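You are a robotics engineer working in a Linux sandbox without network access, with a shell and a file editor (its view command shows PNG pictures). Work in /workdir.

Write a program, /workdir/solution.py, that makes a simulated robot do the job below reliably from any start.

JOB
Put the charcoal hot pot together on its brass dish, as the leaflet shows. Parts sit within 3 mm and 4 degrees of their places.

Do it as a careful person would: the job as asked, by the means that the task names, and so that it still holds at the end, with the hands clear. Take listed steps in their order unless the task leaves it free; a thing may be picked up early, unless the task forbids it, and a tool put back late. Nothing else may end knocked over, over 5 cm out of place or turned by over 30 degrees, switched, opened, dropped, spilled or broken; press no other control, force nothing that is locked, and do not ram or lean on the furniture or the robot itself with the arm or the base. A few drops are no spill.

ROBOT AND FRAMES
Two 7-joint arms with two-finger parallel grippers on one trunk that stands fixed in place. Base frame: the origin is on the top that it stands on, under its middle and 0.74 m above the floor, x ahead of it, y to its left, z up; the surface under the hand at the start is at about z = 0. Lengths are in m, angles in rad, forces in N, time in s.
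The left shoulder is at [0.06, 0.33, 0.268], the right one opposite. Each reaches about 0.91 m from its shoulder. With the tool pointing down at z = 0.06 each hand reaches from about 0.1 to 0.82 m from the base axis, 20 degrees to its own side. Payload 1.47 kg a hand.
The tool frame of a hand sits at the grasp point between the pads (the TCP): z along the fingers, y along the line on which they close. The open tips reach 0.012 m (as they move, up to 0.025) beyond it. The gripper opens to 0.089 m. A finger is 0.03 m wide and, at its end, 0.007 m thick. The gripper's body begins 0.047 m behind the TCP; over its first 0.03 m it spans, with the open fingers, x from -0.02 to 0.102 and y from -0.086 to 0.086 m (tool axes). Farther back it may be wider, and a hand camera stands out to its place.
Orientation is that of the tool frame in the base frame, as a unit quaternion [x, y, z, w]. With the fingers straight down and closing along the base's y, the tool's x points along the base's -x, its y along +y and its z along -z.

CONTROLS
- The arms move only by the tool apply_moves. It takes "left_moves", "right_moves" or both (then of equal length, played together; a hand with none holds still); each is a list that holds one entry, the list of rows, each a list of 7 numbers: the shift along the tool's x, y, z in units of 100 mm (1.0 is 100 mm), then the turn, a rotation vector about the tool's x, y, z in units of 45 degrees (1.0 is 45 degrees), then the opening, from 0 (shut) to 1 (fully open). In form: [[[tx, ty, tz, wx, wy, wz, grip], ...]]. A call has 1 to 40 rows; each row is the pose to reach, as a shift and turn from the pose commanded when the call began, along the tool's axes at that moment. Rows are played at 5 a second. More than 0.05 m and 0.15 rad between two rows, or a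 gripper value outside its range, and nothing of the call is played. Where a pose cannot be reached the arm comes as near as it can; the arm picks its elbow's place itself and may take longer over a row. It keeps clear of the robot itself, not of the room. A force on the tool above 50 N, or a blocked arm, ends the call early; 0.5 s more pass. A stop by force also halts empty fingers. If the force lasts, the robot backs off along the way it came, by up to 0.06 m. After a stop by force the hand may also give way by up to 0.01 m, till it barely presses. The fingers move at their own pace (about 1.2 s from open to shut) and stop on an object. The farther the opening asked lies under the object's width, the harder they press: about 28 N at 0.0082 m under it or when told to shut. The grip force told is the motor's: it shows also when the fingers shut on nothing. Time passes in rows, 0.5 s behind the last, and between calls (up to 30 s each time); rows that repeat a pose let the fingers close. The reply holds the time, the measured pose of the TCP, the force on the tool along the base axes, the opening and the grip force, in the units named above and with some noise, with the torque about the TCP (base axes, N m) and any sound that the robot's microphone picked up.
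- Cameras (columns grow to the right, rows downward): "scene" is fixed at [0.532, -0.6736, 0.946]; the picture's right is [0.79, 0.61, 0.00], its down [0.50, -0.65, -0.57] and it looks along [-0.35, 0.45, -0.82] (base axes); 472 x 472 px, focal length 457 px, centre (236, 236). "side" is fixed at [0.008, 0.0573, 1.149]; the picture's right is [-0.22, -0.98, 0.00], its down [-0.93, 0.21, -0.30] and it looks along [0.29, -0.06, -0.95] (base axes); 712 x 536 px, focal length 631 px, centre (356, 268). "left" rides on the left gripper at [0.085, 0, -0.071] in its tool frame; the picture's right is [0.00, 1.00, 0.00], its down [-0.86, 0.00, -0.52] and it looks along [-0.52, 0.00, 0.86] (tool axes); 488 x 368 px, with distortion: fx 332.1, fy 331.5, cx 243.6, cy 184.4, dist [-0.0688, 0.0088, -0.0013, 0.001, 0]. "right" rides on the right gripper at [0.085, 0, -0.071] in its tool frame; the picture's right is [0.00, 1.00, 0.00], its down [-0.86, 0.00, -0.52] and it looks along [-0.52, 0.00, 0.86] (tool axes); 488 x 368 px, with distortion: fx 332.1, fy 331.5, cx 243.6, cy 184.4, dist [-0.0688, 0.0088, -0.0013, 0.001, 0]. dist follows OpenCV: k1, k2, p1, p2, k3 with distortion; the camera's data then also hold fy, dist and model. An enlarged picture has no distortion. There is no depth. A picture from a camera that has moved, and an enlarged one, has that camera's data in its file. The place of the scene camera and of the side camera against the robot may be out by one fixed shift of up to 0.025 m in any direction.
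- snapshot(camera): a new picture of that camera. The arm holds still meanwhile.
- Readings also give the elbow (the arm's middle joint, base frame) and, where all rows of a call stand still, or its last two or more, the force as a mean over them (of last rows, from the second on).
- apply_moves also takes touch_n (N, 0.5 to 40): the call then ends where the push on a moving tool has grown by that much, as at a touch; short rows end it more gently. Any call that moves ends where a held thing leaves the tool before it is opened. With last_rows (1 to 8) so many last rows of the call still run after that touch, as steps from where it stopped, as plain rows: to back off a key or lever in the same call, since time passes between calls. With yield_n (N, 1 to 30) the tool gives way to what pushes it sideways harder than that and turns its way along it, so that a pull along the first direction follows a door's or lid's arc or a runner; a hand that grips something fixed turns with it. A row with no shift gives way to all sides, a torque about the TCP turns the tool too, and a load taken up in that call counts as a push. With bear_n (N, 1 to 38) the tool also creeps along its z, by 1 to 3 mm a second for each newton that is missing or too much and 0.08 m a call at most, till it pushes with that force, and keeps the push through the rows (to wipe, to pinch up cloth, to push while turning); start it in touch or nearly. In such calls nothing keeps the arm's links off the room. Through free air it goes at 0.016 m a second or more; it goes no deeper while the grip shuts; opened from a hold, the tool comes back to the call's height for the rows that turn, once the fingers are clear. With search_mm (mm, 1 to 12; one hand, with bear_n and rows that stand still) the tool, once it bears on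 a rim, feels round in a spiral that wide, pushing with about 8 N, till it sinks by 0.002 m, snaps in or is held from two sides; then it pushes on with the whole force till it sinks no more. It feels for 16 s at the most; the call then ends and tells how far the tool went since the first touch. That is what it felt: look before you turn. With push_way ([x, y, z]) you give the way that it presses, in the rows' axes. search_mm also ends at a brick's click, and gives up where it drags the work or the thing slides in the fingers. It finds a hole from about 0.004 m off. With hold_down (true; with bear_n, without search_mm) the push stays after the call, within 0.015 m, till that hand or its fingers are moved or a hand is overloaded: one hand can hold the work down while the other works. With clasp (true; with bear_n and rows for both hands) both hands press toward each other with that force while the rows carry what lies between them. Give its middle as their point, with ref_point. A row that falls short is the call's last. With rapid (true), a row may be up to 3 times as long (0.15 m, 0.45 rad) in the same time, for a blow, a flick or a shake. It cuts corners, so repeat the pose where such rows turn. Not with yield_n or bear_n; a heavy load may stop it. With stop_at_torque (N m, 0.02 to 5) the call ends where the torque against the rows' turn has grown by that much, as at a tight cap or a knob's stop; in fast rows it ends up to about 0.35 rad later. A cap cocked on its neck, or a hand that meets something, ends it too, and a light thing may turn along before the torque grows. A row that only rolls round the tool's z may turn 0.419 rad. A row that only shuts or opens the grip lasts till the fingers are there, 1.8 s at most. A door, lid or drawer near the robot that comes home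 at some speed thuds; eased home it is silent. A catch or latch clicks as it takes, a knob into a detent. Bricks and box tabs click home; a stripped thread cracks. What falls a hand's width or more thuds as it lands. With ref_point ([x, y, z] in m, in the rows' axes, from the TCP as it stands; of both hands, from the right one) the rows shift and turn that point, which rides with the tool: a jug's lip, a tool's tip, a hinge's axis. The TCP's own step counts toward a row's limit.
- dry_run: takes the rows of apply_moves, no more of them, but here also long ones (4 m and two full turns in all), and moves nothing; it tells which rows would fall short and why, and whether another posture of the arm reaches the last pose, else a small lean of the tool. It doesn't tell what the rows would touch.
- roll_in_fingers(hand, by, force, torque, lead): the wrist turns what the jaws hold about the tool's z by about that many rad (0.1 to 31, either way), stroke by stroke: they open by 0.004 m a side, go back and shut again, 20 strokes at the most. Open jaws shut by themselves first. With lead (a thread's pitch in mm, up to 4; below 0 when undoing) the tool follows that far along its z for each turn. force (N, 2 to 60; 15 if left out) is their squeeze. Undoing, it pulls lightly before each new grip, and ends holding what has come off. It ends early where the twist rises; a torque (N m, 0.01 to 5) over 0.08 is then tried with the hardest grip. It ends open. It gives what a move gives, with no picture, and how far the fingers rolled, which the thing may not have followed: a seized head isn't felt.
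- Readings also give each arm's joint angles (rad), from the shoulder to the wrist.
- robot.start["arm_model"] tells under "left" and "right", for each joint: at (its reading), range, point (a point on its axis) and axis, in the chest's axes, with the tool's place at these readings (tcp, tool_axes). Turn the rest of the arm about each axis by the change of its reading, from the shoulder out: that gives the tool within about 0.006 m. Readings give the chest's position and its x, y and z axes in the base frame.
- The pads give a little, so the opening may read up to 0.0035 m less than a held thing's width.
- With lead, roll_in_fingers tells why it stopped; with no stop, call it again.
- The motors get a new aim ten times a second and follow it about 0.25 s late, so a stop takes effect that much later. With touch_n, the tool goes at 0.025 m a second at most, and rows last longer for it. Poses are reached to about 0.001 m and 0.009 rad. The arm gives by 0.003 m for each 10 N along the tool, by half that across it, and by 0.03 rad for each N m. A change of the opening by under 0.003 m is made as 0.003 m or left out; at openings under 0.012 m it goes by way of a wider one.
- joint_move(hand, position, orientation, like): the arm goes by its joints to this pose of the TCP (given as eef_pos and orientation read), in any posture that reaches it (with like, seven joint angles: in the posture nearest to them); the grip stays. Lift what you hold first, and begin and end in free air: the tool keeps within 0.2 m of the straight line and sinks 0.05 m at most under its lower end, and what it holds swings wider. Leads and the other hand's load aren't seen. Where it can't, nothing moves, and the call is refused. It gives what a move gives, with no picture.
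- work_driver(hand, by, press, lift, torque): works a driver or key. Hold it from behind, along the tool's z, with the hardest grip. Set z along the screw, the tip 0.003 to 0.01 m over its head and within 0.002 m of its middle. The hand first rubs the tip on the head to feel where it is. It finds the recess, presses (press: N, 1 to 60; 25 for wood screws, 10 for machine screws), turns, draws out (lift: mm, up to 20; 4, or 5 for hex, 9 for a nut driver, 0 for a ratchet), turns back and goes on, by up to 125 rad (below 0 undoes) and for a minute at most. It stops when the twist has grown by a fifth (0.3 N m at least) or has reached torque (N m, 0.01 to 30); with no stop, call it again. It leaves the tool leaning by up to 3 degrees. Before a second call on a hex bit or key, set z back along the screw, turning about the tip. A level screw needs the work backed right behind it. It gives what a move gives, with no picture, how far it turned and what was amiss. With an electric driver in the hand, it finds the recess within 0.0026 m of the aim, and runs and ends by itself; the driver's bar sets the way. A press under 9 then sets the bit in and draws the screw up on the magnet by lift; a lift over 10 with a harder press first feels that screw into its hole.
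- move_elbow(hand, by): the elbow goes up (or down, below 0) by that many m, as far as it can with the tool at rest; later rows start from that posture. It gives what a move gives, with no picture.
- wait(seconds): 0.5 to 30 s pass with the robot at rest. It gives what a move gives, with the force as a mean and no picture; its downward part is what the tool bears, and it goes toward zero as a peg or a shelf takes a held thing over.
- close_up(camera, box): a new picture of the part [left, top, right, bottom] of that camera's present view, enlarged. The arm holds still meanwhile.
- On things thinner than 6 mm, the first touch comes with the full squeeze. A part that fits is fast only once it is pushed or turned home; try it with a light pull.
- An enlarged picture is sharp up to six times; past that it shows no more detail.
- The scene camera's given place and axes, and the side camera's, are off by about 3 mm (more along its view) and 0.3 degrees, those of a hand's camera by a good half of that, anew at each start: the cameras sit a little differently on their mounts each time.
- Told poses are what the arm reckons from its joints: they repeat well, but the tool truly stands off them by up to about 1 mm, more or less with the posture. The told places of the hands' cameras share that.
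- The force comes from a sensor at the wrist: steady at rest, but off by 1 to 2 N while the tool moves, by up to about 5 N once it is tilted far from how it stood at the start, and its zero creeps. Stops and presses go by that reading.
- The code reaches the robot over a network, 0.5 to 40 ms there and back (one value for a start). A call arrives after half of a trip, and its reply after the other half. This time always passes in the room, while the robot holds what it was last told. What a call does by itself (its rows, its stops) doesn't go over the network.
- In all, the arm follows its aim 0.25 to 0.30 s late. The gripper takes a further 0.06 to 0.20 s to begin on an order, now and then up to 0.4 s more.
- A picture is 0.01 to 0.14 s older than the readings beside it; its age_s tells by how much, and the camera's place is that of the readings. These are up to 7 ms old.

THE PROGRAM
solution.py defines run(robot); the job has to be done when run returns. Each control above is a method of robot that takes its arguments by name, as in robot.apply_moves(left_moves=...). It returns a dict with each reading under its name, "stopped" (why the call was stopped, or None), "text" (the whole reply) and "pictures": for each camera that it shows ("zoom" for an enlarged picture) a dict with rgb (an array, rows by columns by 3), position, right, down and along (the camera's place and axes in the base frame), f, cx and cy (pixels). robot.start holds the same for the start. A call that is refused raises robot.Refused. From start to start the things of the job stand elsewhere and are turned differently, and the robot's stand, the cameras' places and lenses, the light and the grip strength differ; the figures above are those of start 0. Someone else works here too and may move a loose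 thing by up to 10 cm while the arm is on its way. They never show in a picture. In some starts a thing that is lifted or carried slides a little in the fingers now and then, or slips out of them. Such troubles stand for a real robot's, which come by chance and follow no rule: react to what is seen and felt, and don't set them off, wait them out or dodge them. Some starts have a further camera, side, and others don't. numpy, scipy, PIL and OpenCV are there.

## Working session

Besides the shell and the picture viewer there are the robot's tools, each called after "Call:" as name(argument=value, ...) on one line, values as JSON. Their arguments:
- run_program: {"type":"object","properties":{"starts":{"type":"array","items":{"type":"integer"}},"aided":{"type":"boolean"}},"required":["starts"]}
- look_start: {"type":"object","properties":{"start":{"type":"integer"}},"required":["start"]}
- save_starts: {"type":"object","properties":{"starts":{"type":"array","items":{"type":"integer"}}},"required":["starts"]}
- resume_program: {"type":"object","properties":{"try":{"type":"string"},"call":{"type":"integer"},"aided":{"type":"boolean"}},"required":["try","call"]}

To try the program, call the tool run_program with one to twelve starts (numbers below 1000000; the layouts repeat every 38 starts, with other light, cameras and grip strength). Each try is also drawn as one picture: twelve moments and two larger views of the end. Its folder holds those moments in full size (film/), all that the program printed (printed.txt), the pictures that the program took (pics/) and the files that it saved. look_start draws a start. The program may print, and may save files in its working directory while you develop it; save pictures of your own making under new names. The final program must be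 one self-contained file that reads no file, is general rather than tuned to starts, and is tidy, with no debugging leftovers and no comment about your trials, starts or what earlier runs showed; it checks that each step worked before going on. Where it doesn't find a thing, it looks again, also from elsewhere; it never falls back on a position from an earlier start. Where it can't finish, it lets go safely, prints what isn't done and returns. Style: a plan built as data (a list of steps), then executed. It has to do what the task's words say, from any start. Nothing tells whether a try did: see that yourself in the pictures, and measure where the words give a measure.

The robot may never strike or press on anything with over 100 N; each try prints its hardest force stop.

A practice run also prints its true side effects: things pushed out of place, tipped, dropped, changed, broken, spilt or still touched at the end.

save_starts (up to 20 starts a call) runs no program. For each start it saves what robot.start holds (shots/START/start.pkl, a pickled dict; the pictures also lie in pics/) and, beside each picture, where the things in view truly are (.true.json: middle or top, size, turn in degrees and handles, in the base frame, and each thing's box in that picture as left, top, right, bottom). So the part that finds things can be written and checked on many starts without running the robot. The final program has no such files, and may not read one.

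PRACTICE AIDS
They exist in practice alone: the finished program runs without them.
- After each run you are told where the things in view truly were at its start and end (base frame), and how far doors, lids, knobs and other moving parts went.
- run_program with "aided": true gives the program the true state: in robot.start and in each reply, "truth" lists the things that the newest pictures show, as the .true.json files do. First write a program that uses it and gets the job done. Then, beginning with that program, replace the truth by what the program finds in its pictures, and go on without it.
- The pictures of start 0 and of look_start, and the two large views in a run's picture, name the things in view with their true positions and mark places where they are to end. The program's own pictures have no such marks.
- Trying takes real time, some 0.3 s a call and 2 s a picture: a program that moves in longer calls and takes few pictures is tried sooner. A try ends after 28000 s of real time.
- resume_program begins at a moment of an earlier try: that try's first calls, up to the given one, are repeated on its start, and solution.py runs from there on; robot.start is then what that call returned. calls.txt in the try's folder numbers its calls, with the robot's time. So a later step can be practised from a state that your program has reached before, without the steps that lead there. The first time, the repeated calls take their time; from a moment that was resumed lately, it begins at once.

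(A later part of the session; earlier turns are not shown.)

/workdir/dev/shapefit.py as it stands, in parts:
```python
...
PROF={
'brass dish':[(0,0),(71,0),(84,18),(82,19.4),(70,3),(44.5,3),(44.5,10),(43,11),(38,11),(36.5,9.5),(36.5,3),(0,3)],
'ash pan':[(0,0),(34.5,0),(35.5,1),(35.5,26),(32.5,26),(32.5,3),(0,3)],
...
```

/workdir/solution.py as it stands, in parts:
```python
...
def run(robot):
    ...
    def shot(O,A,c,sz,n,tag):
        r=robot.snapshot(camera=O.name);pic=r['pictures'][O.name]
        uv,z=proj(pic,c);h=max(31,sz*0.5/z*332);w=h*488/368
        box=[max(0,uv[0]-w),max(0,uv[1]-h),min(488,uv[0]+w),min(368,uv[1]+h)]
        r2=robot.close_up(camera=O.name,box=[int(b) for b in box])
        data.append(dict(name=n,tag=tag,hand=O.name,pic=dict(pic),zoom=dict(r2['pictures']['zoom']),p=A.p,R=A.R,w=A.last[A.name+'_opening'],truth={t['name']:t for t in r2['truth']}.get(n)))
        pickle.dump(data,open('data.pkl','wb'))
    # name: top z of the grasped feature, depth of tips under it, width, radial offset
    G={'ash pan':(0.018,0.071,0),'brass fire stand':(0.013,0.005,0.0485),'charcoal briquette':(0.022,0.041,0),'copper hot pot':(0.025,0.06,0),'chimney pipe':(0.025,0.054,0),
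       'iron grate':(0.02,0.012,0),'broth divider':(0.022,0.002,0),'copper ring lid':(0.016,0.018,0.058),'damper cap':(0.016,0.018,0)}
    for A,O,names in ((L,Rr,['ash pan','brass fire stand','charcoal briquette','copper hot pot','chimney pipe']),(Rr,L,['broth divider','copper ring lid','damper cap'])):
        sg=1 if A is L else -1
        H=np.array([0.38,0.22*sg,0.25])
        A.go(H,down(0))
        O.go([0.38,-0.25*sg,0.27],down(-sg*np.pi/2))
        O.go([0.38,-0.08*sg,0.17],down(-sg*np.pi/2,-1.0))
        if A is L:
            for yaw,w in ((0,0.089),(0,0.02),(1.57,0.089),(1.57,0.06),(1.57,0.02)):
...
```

View /workdir/pics/a.png

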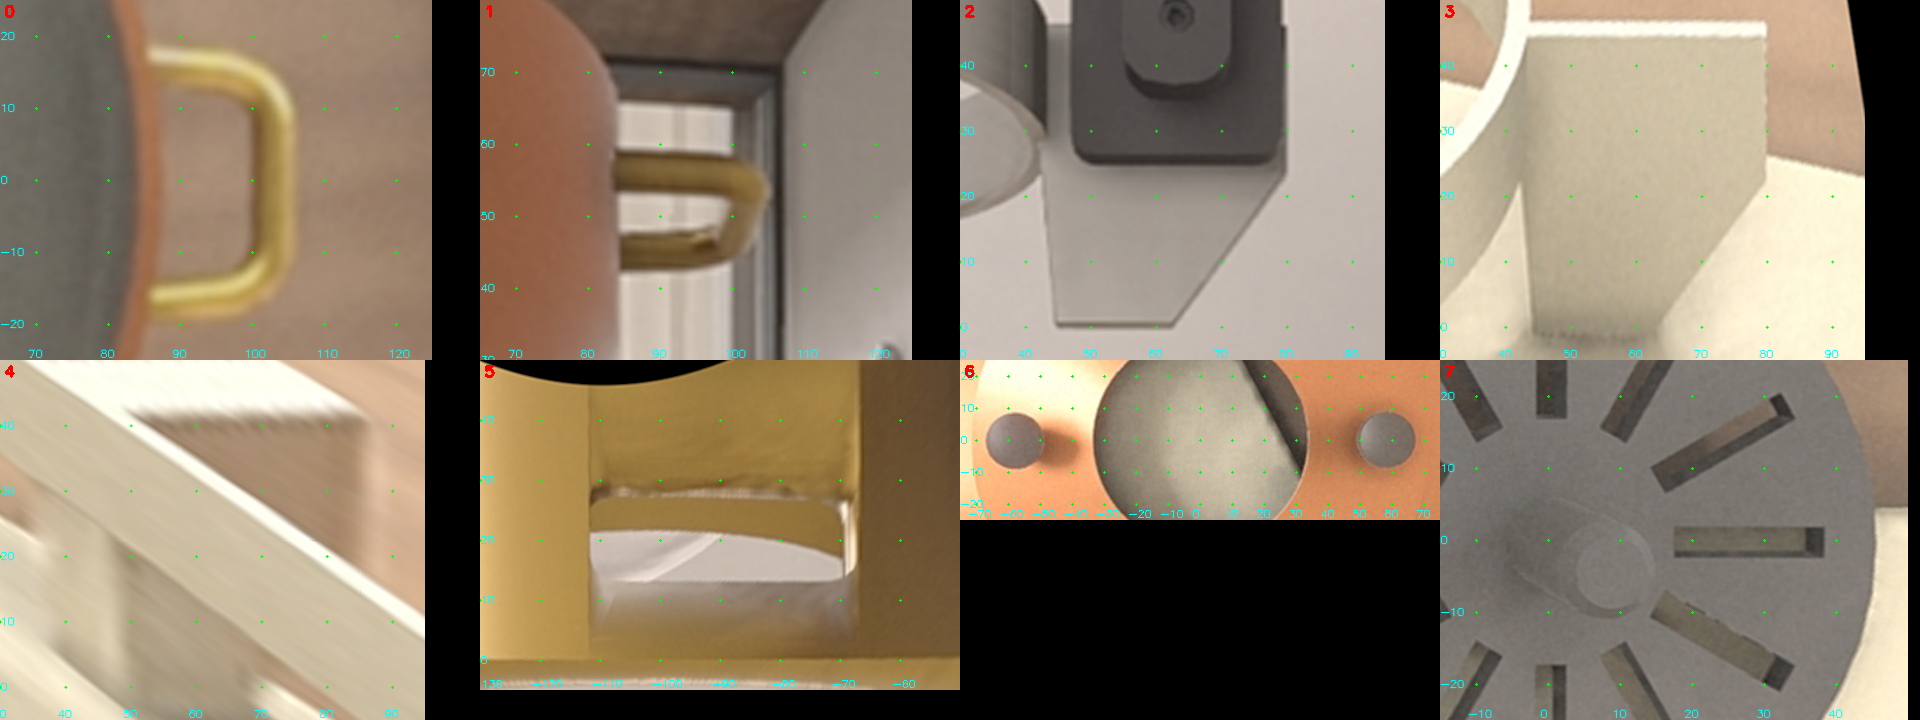

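```bash
cd /workdir/dev; cat > s0_head.py <<'EOF'
"""Assemble the charcoal hot pot on its brass dish.

The hand cameras find each part by fitting its known shape to the edges in the pictures.
One hand fetches a part while the other watches it being lined up over its seat.
PLAN, near the end of the file, lists the steps; run() carries them out.
"""
import itertools
from collections import namedtuple
from functools import lru_cache

import cv2
import numpy as np
from scipy.spatial.transform import Rotation

MM = 0.001
DEG = np.pi / 180
UP = np.array([0.0, 0.0, 1.0])


class Trouble(Exception):
    """A step did not go as meant; it may be tried again."""


# ---------------------------------------------------------------- poses (4 x 4 matrices)

def frame(position=(0, 0, 0), turn=(0, 0, 0)):
    pose = np.eye(4)
    pose[:3, :3] = cv2.Rodrigues(np.array(turn, float))[0]
    pose[:3, 3] = position
    return pose


def spun(angle):
    return frame(turn=(0, 0, angle))


def pitched(angle):
    return frame(turn=(0, angle, 0))


def inverse(pose):
    return np.linalg.inv(pose)


def apply(pose, points):
    return points @ pose[:3, :3].T + pose[:3, 3]


def length(vector):
    return np.linalg.norm(vector, axis=-1)


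def unit(vector):
    return vector / np.maximum(length(vector), 1e-12)[..., None]


def wrap(angle, period=2 * np.pi):
    return (angle + period / 2) % period - period / 2


def bearing(vector):
    return np.arctan2(vector[1], vector[0])


def heading(angle):
    return np.array([np.cos(angle), np.sin(angle), 0.0])


def around(count):
    return np.arange(count) * 2 * np.pi / count


def turn_of(pose):
    return Rotation.from_matrix(pose[:3, :3]).as_rotvec()


def swing(start, end):
    """The shortest rotation (as a vector) that takes one direction to another."""
    axis = np.cross(start, end)
    return unit(axis) * np.arctan2(length(axis), start @ end)


def tilt_of(pose):
    return np.arccos(np.clip(pose[2, 2], -1, 1))


def yaw_of(pose):
    return np.arctan2(pose[1, 0] - pose[0, 1], pose[0, 0] + pose[1, 1])


FLIP = frame(turn=(np.pi, 0, 0))


def pointing_down(position, yaw, pitch=0.0):
    """A tool pose with the fingers down and the camera on the side that yaw names."""
    return frame(position, (0, 0, yaw)) @ FLIP @ pitched(pitch)


EOF
cat > s1_shapes.py <<'EOF'
# ---------------------------------------------------------------- shapes (given in mm)

COLOURS = "bcds"  # brass, copper, dark, steel


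class Outline:
    """A table of the signed distance to a polygon."""
    CELL = 0.25 * MM

    def __init__(self, corners):
        self.low = corners.min(0) - 30 * MM
        self.size = ((corners.max(0) + 30 * MM - self.low) / self.CELL).astype(int)
        inside = np.zeros(self.size[::-1], np.uint8)
        cells = np.round((corners - self.low) / self.CELL * 16).astype(np.int32)
        cv2.fillPoly(inside, [cells], 1, shift=4)
        self.table = self.CELL * (cv2.distanceTransform(1 - inside, cv2.DIST_L2, 5)
                                  - cv2.distanceTransform(inside, cv2.DIST_L2, 5) + inside)

    def distance(self, a, b):
        i, j = (a - self.low[0]) / self.CELL + 0.5, (b - self.low[1]) / self.CELL + 0.5
        column, row = np.clip(i, 0, self.size[0] - 1), np.clip(j, 0, self.size[1] - 1)
        beyond = np.maximum(np.abs(i - column), np.abs(j - row)) * self.CELL
        return self.table[row.astype(int), column.astype(int)] + beyond


def ring(radius, z, step=3 * MM):
    """Samples of a level circle, as rows of point and tangent."""
    a = around(int(np.clip(2 * np.pi * radius / step, 12, 108)))
    return np.c_[radius * np.cos(a), radius * np.sin(a), z + 0 * a, -np.sin(a), np.cos(a), 0 * a]


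def line(start, end, step=3 * MM):
    count = max(1, round(length(end - start) / step))
    share = (np.arange(count)[:, None] + 0.5) / count
    return np.c_[start + share * (end - start), np.tile(unit(end - start), (count, 1))]


def loop(corners):
    return np.vstack([line(a, b) for a, b in zip(corners, np.roll(corners, -1, 0))])


def moved_edges(pose, edges):
    return np.c_[apply(pose, edges[:, :3]), edges[:, 3:] @ pose[:3, :3].T]


class Lathe:
    """A profile (r, z) turned about an upright axis at x; smooth corners show no edge."""

    def __init__(self, profile, colours, smooth=(), x=0.0):
        corners = np.array(profile) * MM
        self.place = frame((x * MM, 0, 0))
        self.sides = list(zip(corners, np.roll(corners, -1, 0)))
        on_axis = corners[0, 0] == 0
        self.outline = Outline(np.vstack([corners, corners[::-1] * (-1, 1)]) if on_axis else corners)
        rings = [ring(r, z) for k, (r, z) in enumerate(corners) if r > 0 and k not in smooth]
        self.edges = moved_edges(self.place, np.vstack(rings))
        skin = [(ring(r, z, 5 * MM)[:, :3], COLOURS.index(colour))
                for (a, b), colour in zip(self.sides, itertools.cycle(colours))
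                for r, z in line(a, b, 4 * MM)[:, :2] if r > 0]
        self.skin = apply(self.place, np.vstack([points for points, _ in skin]))
        self.colours = np.concatenate([[colour] * len(points) for points, colour in skin])

    def distance(self, points):
        x, y = points[..., 0] - self.place[0, 3], points[..., 1]
        return self.outline.distance(np.sqrt(x * x + y * y), points[..., 2])

    def contours(self, eye):
        """The lines along which the outer walls turn away from the eye."""
        eye = eye - self.place[:3, 3]
        for (r0, z0), (r1, z1) in self.sides:
            if z1 - z0 > 3 * MM:
                cosine = (r0 + (r1 - r0) * (eye[2] - z0) / (z1 - z0)) / max(length(eye[:2]), 1e-9)
                for side in (-1, 1) if abs(cosine) < 1 else ():
                    out = heading(bearing(eye) + side * np.arccos(cosine))
                    yield moved_edges(self.place, line(r0 * out + z0 * UP, r1 * out + z1 * UP))


class Plate:
    """A polygon in the x-y plane of a frame, with a thickness."""

    def __init__(self, polygon, thickness, place, colour):
        corners = np.array(polygon) * MM
        self.half = thickness * MM / 2
        self.into = inverse(place)
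        self.outline = Outline(corners)
        low, high = (np.c_[corners, np.full(len(corners), z)] for z in (-self.half, self.half))
        posts = [line(a, b) for a, b in zip(low, high)] if thickness > 8 else []
        self.edges = moved_edges(place, np.vstack([loop(low), loop(high)] + posts))
        (x0, y0), (x1, y1) = corners.min(0), corners.max(0)
        grid = np.mgrid[x0:x1:4 * MM, y0:y1:4 * MM, 0:1].reshape(3, -1).T
        grid = grid[self.outline.distance(grid[:, 0], grid[:, 1]) < -MM]
        walls = [loop(low)[:, :3] + rise for rise in line(0 * UP, 2 * self.half * UP, 5 * MM)[:, :3]]
        self.skin = apply(place, np.vstack([grid - self.half * UP, grid + self.half * UP] + walls))
        self.colours = np.full(len(self.skin), COLOURS.index(colour))

    def distance(self, points):
        local = apply(self.into, points)
        return np.maximum(self.outline.distance(local[..., 0], local[..., 1]),
                          np.abs(local[..., 2]) - self.half)

    def contours(self, eye):
        return ()


class Shape:
    """A rigid union of solids. It looks the same in `fold` turns about z (0: in all)."""

    def __init__(self, name, solids, marks=(), fold=0):
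        self.name, self.solids, self.fold = name, solids, fold
        self.edges = np.vstack([solid.edges for solid in solids] + list(marks))
        self.skin = np.vstack([solid.skin for solid in solids])
        self.colours = np.concatenate([solid.colours for solid in solids])
        self.cloud = np.vstack([self.edges[:, :3], self.skin[::3]])
        low, high = self.cloud.min(0), self.cloud.max(0)
        self.middle = (low[2] + high[2]) / 2 * UP
        self.height = high[2]
        self.radius = length(self.cloud[:, :2]).max()
        self.bound = length(self.cloud - self.middle).max()

    def distance(self, points):
        return np.minimum.reduce([solid.distance(points) for solid in self.solids])

    def hides(self, points, eye):
        """Which points have this shape between them and the eye (all in its own frame)."""
        rays = unit(eye - points)
        along = ((self.middle - points) * rays).sum(1)
        half = np.sqrt(np.maximum(self.bound ** 2 - length(self.middle - points) ** 2 + along ** 2, 0))
        gone = np.maximum(along - half, 0.7 * MM)
        end = np.minimum(along + half, length(eye - points))
        hidden = np.zeros(len(points), bool)
        active = np.flatnonzero(gone < end)
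        while len(active):
            steps = gone[active, None] + np.arange(6) * 1.2 * MM
            gaps = self.distance(points[active, None] + steps[..., None] * rays[active, None])
            hidden[active] = gaps.min(1) < -0.2 * MM
            gone[active] = steps[:, -1] + np.maximum(gaps[:, -1], 1.2 * MM)
            active = active[~hidden[active] & (gone[active] < end[active])]
        return hidden

    def edges_from(self, eye):
        edges = np.vstack([self.edges] + [c for solid in self.solids for c in solid.contours(eye)])
        return edges[~self.hides(edges[:, :3], eye)]


Body = namedtuple("Body", "shape pose")


def middle_of(body):
    return apply(body.pose, body.shape.middle)


def cloud_of(body):
    return apply(body.pose, body.shape.cloud)


def clearance(points, bodies, enough=0.03):
    """The least distance from the points to the bodies, up to `enough`."""
    for shape, pose in bodies:
        near = points[length(points - apply(pose, shape.middle)) < shape.bound + enough]
        if len(near):
            enough = min(enough, shape.distance(apply(inverse(pose), near)).min())
    return enough


def knob(x, top):
    return Lathe([(0, top - 22), (6.2, top - 22), (8.9, top - 7.7), (8.5, top - 2), (0, top)],
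                 "d", smooth=(1, 2), x=x)


ON_EDGE = frame(turn=(np.pi / 2, 0, 0))  # puts a plate's polygon into the x-z plane
SLOT = loop(np.array([(17, -2, 6), (38, -2, 6), (38, 2, 6), (17, 2, 6)]) * MM)
HANDLE = [(83, 18.5), (98, 18.5), (104.7, 15.7), (107.5, 9), (107.5, -9), (104.7, -15.7),
          (98, -18.5), (83, -18.5), (83, -13.5), (99, -13.5), (102.5, -10), (102.5, 10),
          (99, 13.5), (83, 13.5)]
FIN = [(44.5, 0), (63, 0), (80, 24), (80, 46), (42, 46), (41.5, 28)]

DISH = Shape("brass dish", [Lathe(
    [(0, 0), (70, 0), (84.2, 17.6), (80.9, 19), (69.1, 4.2), (45.6, 4.2), (45.6, 11.3),
     (43.7, 13.2), (37.9, 13.2), (36.3, 11.3), (36.3, 4.2), (0, 4.2)], "b")])
PAN = Shape("ash pan", [Lathe(
    [(0, 0), (34.3, 0), (35.5, 1.2), (35.5, 26), (32.5, 26), (32.5, 4), (0, 4)], "s", smooth=(5,))])
STAND = Shape("fire stand", [Lathe(
    [(46.5, 0), (50.5, 0), (50.5, 62), (46.4, 62), (46.4, 40), (38, 40), (38, 36), (46.5, 36)], "b")])
GRATE = Shape("iron grate", [Lathe(
    [(0, 0), (43.8, 0), (45, 1.2), (45, 6), (6.1, 6), (6.1, 28), (4.5, 30), (0, 30)], "d")],
    marks=[moved_edges(spun(a), SLOT) for a in around(12)], fold=12)
BRIQUETTE = Shape("charcoal briquette", [Plate(
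    [23.5 * heading(a + np.pi / 2)[:2] for a in around(6)], 40, frame(20 * MM * UP), "d")],
    marks=[ring(7 * MM, 0), ring(7 * MM, 40 * MM)], fold=6)
POT = Shape("copper pot", [Lathe(
    [(41.8, 0), (44.1, 0), (45.7, 1.8), (45.7, 10), (66, 10), (85, 40), (85, 68), (82, 68), (82, 41),
     (64.5, 14), (42.5, 14), (35.2, 66.2), (28, 120), (24.7, 120)], "cccccccsssscdd", smooth=(5, 8))]
    + [Plate(HANDLE, 3, frame(56 * MM * UP, a * UP), "b") for a in around(2)], fold=2)
DIVIDER = Shape("broth divider", [Lathe([(40, 28), (43.3, 28), (43.3, 46), (40, 46)], "s")]
                + [Plate(FIN, 3, spun(a + np.pi / 2) @ ON_EDGE, "s") for a in around(3)], fold=3)
LID = Shape("ring lid", [Lathe(
    [(76.5, 0), (79.2, 0), (81, 1.5), (81, 6), (87, 6), (87, 9), (77, 10.9), (34.9, 26.8),
     (34.9, 23.4), (76.5, 7.7)], "c"), knob(58, 43), knob(-58, 43)], fold=2)
PIPE = Shape("chimney pipe", [Lathe(
    [(21, 0), (23, 0), (24.3, 1.9), (24.3, 12), (28.5, 12), (24.1, 52), (21, 52)], "b")])
CAP = Shape("damper cap", [Lathe(
    [(0, 0), (19, 0), (20.2, 1.2), (20.2, 7), (27, 7), (27, 9), (6.6, 13), (0, 13)], "c"), knob(0, 33)])

# The gripper. A finger's origin is at the tip of its pad, which faces -y.
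FULL_OPENING = 0.089
ACROSS = spun(np.pi / 2) @ ON_EDGE  # puts a plate's polygon into the y-z plane
FINGER = Shape("finger", [
    Plate([(0, 0), (7, 0), (7, -44), (0, -44)], 30, ACROSS, "d"),
    Plate([(7, -9), (13.5, -9), (13.5, -44), (7, -44)], 17, ACROSS, "d"),
    Plate([(3, -44), (17, -44), (21, -52), (10, -66), (0, -66)], 27, ACROSS, "d"),
    Plate([(21, -52), (41, -72), (41, -84), (10, -84), (10, -66)], 18, ACROSS, "d")])
PALM = Shape("palm", [
    Plate([(-20, -44), (20, -44), (28, -62), (38, -130), (45, -150), (45, -230), (-45, -230),
           (-45, -150), (-38, -130), (-28, -62)], 100, ON_EDGE, "s"),
    Plate([(-54, -76), (-30, -76), (-30, -130), (-54, -130)], 34, ON_EDGE, "d"),
    Plate([(30, -108), (70, -80), (66, -70), (90, -56), (108, -90), (84, -106), (30, -128)],
          28, ON_EDGE, "d")])


def tip_reach(opening):
    """How far the fingertips stand beyond the TCP; the fingers swing on links."""
    return np.sqrt(0.055 ** 2 - (opening / 2 - 0.009) ** 2) - 0.030


def fingers(tool, opening):
    pad = frame((0, opening / 2, tip_reach(opening)))
    return [Body(FINGER, tool @ spun(side) @ pad) for side in (0, np.pi)]


def hand_cloud(tool, opening):
    return np.vstack([cloud_of(finger)[::2] for finger in fingers(tool, opening)]
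                     + [apply(tool, PALM.cloud[::3])])


EOF
cat > s3_arm.py <<'EOF'
# ---------------------------------------------------------------- one arm

class Arm:
    """Moves one hand and takes pictures with its camera."""

    def __init__(self, robot, name):
        self.robot, self.name = robot, name
        self.side = 1 if name == "left" else -1
        start = robot.start
        self.shoulder = np.add(start["arm_model"][name]["point"][0], start["chest position"])
        self.asked_opening = FULL_OPENING
        self.read(start)
        self.lens = start["pictures"][name]
        self.mount = inverse(self.pose) @ camera_pose(self.lens)
        self.correction = np.eye(4)

    def read(self, reply):
        turn = Rotation.from_quat(reply[self.name + "_orientation"]).as_rotvec()
        self.pose = frame(reply[self.name + "_eef_pos"], turn)
        self.opening = reply[self.name + "_opening"]
        self.elbow = np.array(reply[self.name + "_elbow"])
        return reply

    def polar(self, pose):
        """Radius, bearing and height about the shoulder; the wrist's turn; the tool's lean."""
        out = pose[:3, 3] - self.shoulder
        lean = swing(-UP, pose[:3, 2])
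        yaw = bearing((frame(turn=-lean) @ pose)[:3, 0])
        return np.r_[length(out[:2]), bearing(out), pose[2, 3], wrap(yaw - bearing(out)), lean[:2]]

    def from_polar(self, values):
        radius, angle, z, turn, *lean = values
        position = np.r_[self.shoulder[:2], z] + radius * heading(angle)
        return frame(position, lean + [0]) @ spun(angle + turn) @ FLIP

    def strain(self, pose):
        """How awkward a tool pose is for the arm: about 0 at ease, infinite out of reach."""
        axis = pose[:3, 2]
        flange = pose[:3, 3] - 0.266 * axis - self.shoulder
        out = unit(flange * (1, 1, 0))
        wrist = flange - 0.076 * unit(out - (out @ axis) * axis)
        turn = abs(self.polar(pose)[3])
        if length(wrist) < 0.115 or wrist @ out < 0.06 or length(wrist) > 0.635 or turn > 2.75:
            return np.inf
        return (0.05 * turn + 2 * max(0, turn - 2.2) + 20 * max(0, 0.14 - wrist @ out)
                + 20 * max(0, length(wrist) - 0.59))

    def arc(self, start, end, step=0.04):
        """Poses from one to another that go round the shoulder and spare the wrist's stop."""
        first, last = self.polar(start), self.polar(end)
        change = last - first
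        way = length([change[0], change[1] * max(first[0], last[0]), change[2]])
        turn = abs(change[1] + change[3]) + length(change[4:])
        count = int(max(way, 0.3 * turn) / step) + 1
        return [self.from_polar(first + change * (k + 1) / count) for k in range(count)]

    def rows(self, poses):
        rows, turn = [], np.zeros(3)
        for pose in poses:
            step = inverse(self.pose) @ pose
            short = turn_of(step)
            turn = min(short, short - 2 * np.pi * unit(short), key=lambda t: length(t - turn))
            rows.append(np.r_[step[:3, 3] / 0.1, turn / (np.pi / 4),
                              self.asked_opening / FULL_OPENING].tolist())
        return {self.name + "_moves": [rows]}

    def can_follow(self, goals):
        """Ask the robot whether the hand can pass through these poses from where it is."""
        legs = zip([self.pose] + goals, goals)
        poses = [pose for start, end in legs for pose in self.arc(start, end, 0.15)]
        try:
            return "fall short" not in self.robot.dry_run(**self.rows(poses[:40]))["text"]
        except self.robot.Refused:
            return False

    def play(self, poses, **guard):
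        """Pass through the poses; tells why the arm stopped on the way, if it did."""
        for first in range(0, len(poses), 20):
            try:
                reply = self.read(self.robot.apply_moves(**self.rows(poses[first:first + 20]), **guard))
            except self.robot.Refused as refusal:
                return str(refusal)
            if reply["stopped"]:
                return reply["stopped"]
        return None

    def follow(self, poses):
        """Move through free air and come to rest."""
        stopped = self.play(poses + poses[-1:])
        miss = inverse(self.pose) @ poses[-1]
        if stopped or length(miss[:3, 3]) > 6 * MM or length(turn_of(miss)) > 3 * DEG:
            raise Trouble(f"the {self.name} hand did not get there: {stopped or 'it fell short'}")

    def go(self, goal, step=0.04):
        self.follow(self.arc(self.pose, goal, step))

    def feel(self, goal, force, step):
        """Move slowly toward a pose; tells whether the hand met something."""
        return self.play(self.arc(self.pose, goal, step), touch_n=force) is not None

    def grip(self, opening):
        self.asked_opening = float(np.clip(opening, 0, FULL_OPENING))
        self.play([self.pose] * 3)

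    def raise_elbow(self):
        """Bring the elbow back over the arm if turning the wrist has swung it aside."""
        flange = self.pose[:3, 3] - 0.266 * self.pose[:3, 2] - self.shoulder
        if abs((self.elbow - self.shoulder) @ unit(np.cross(UP, flange))) > 0.08:
            try:
                self.read(self.robot.move_elbow(hand=self.name, by=0.3))
            except self.robot.Refused:
                pass

    def look(self, points=None):
        """A picture of the whole field of view, or one enlarged around the points."""
        size = np.array(self.lens["rgb"].shape[1::-1])
        low, high = np.zeros(2), size
        if points is not None:
            local = apply(inverse(self.pose @ self.mount), points)
            pixels = (local[:, :2] / np.maximum(local[:, 2:], 0.02) * self.lens["f"]
                      + (self.lens["cx"], self.lens["cy"]))
            low, high = np.clip(pixels.min(0) - 16, 0, size), np.clip(pixels.max(0) + 16, 0, size)
            half = size / 2 * max(((high - low) / size).max(), 0.2)
            centre = np.clip((low + high) / 2, half, size - half)
            low, high = centre - half, centre + half
        box = [int(round(value)) for value in (*low, *high)]
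        picture = self.robot.close_up(camera=self.name, box=box)["pictures"]["zoom"]
        told = camera_pose(picture)
        tool = told @ inverse(self.mount)
        return View(picture, told @ self.correction, tool, self.opening)


EOF
cat > s2_stub.py <<'EOF'
def camera_pose(picture):
    pose = np.eye(4)
    pose[:3] = np.c_[picture["right"], picture["down"], picture["along"], picture["position"]]
    return frame(pose[:3, 3], turn_of(pose))
def View(picture,pose,tool,opening): return dict(picture=dict(picture),pose=pose,tool=tool,opening=opening)
EOF
cat > t_survey.py <<'EOF'
import pickle,time
def run(robot):
    t0=time.time()
    T={t['name']:t for t in robot.start['truth']}
    arms=[Arm(robot,'left'),Arm(robot,'right')]
    print([a.mount.round(4)[:3,3] for a in arms])
    V=[]
    for a in arms:
        a.go(frame(UP*(0.34-a.pose[2,3]))@a.pose)
        a.go(a.from_polar(np.r_[a.polar(pointing_down((0.42,0.6*a.side,0.34),0))[:3],a.polar(a.pose)[3:]]))
        a.go(pointing_down((0.42,0.6*a.side,0.34),0,0.3))
        e=a.elbow;a.raise_elbow();print(e,a.elbow)
    for a in arms:
        for y in (0.6,0.43,0.26,0.09):
            a.go(pointing_down((0.42,y*a.side,0.34),0,0.3));V.append(a.look())
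            T.update({t['name']:t for t in robot.wait(seconds=0.5).get('truth',[])})
        a.go(pointing_down((0.42,0.4*a.side,0.34),0,0.3))
    pickle.dump((V,T),open('survey.pkl','wb'));print(time.time()-t0)
EOF
cat s0_head.py s1_shapes.py s2_stub.py s3_arm.py t_survey.py > ../solution.py; time python3 -c "
exec(open('../solution.py').read())
for s in (DISH,PAN,STAND,GRATE,BRIQUETTE,POT,DIVIDER,LID,PIPE,CAP,FINGER,PALM):
    t=time.time();e=s.edges_from(np.array([.1,0,.3]));print(s.name,len(s.edges),len(e),len(s.skin),len(s.cloud),round(s.bound,3),round(time.time()-t,4))
"
```

```text
brass dish 944 753 2950 1928 0.085 0.0026
ash pan 287 189 968 610 0.038 0.0009
fire stand 756 512 2255 1508 0.059 0.0022
iron grate 507 372 837 786 0.047 0.0017
charcoal briquette 202 140 538 382 0.03 0.0009
copper pot 1268 726 6703 3503 0.108 0.0101
broth divider 652 441 1195 1051 0.083 0.006
ring lid 1044 421 2907 2013 0.088 0.0044
chimney pipe 343 168 870 633 0.035 0.0015
damper cap 265 119 450 415 0.029 0.0016
finger 381 207 690 611 0.059 0.005
palm 1039 496 6356 3158 0.122 0.0084
real	0m0.960s
user	0m0.889s
sys	0m0.132s
```

Call:
run_program(starts=[6], aided=true)

```text
start 6: the program ran to its end; ended at 45 s after 33 calls; force stops 0; side effects: none; picture: runs/007_start6/film.png
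truly, at the start (base frame, m): brass dish middle [0.403, -0.161, 0.01], turned -88.0 degrees; ash pan middle [0.206, 0.029, 0.023], turned -124.0 degrees; brass fire stand middle [0.187, 0.17, 0.039], turned 24.0 degrees; iron grate middle [0.274, -0.35, 0.025], turned -101.0 degrees; charcoal briquette middle [0.341, 0.039, 0.03], turned -126.0 degrees; copper hot pot middle [0.495, 0.233, 0.07], turned -29.0 degrees; broth divider middle [0.166, -0.586, 0.026], turned 114.0 degrees; copper ring lid middle [0.487, -0.588, 0.03], turned -63.0 degrees; chimney pipe middle [0.435, -0.054, 0.032], turned -5.0 degrees; damper cap middle [0.423, -0.304, 0.023], turned 100.0 degrees; cream board middle [0.356, -0.474, 0.005], turned -92.0 degrees; white board middle [0.363, 0.14, 0.005], turned -90.0 degrees; hot pot leaflet middle [0.647, -0.14, 0.133], turned -92.0 degrees
truly, at the end (base frame, m): brass dish middle [0.403, -0.161, 0.01], turned -88.0 degrees; ash pan middle [0.206, 0.029, 0.023], turned -124.0 degrees; brass fire stand middle [0.187, 0.17, 0.039], turned 24.0 degrees; iron grate middle [0.274, -0.35, 0.025], turned -101.0 degrees; charcoal briquette middle [0.341, 0.039, 0.03], turned -126.0 degrees; copper hot pot middle [0.495, 0.233, 0.07], turned -29.0 degrees; broth divider middle [0.166, -0.586, 0.026], turned 114.0 degrees; copper ring lid middle [0.487, -0.588, 0.03], turned -63.0 degrees; chimney pipe middle [0.435, -0.054, 0.032], turned -5.0 degrees; damper cap middle [0.423, -0.304, 0.023], turned 100.0 degrees; cream board middle [0.356, -0.474, 0.005], turned -92.0 degrees; bamboo tray middle [0.528, 0.5, 0.011], turned -90.0 degrees; hot pot leaflet middle [0.647, -0.14, 0.133], turned -92.0 degrees; white board middle [0.363,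 0.14, 0.005], turned -90.0 degrees; red towel middle [0.171, 0.567, 0.023], its own corners [[0.175, 0.679, 0.002], [0.113, 0.552, 0.002], [0.152, 0.452, 0.001], [0.255, 0.627, 0.001]], 23% lying open
[array([ 0.0842, -0.0003, -0.0701]), array([ 0.0859,  0.0003, -0.0703])]
[0.0209 0.3279 0.5631] [0.0209 0.3279 0.5631]
[ 0.0521 -0.2939  0.563 ] [ 0.0521 -0.2939  0.563 ]
31.66404628753662
```

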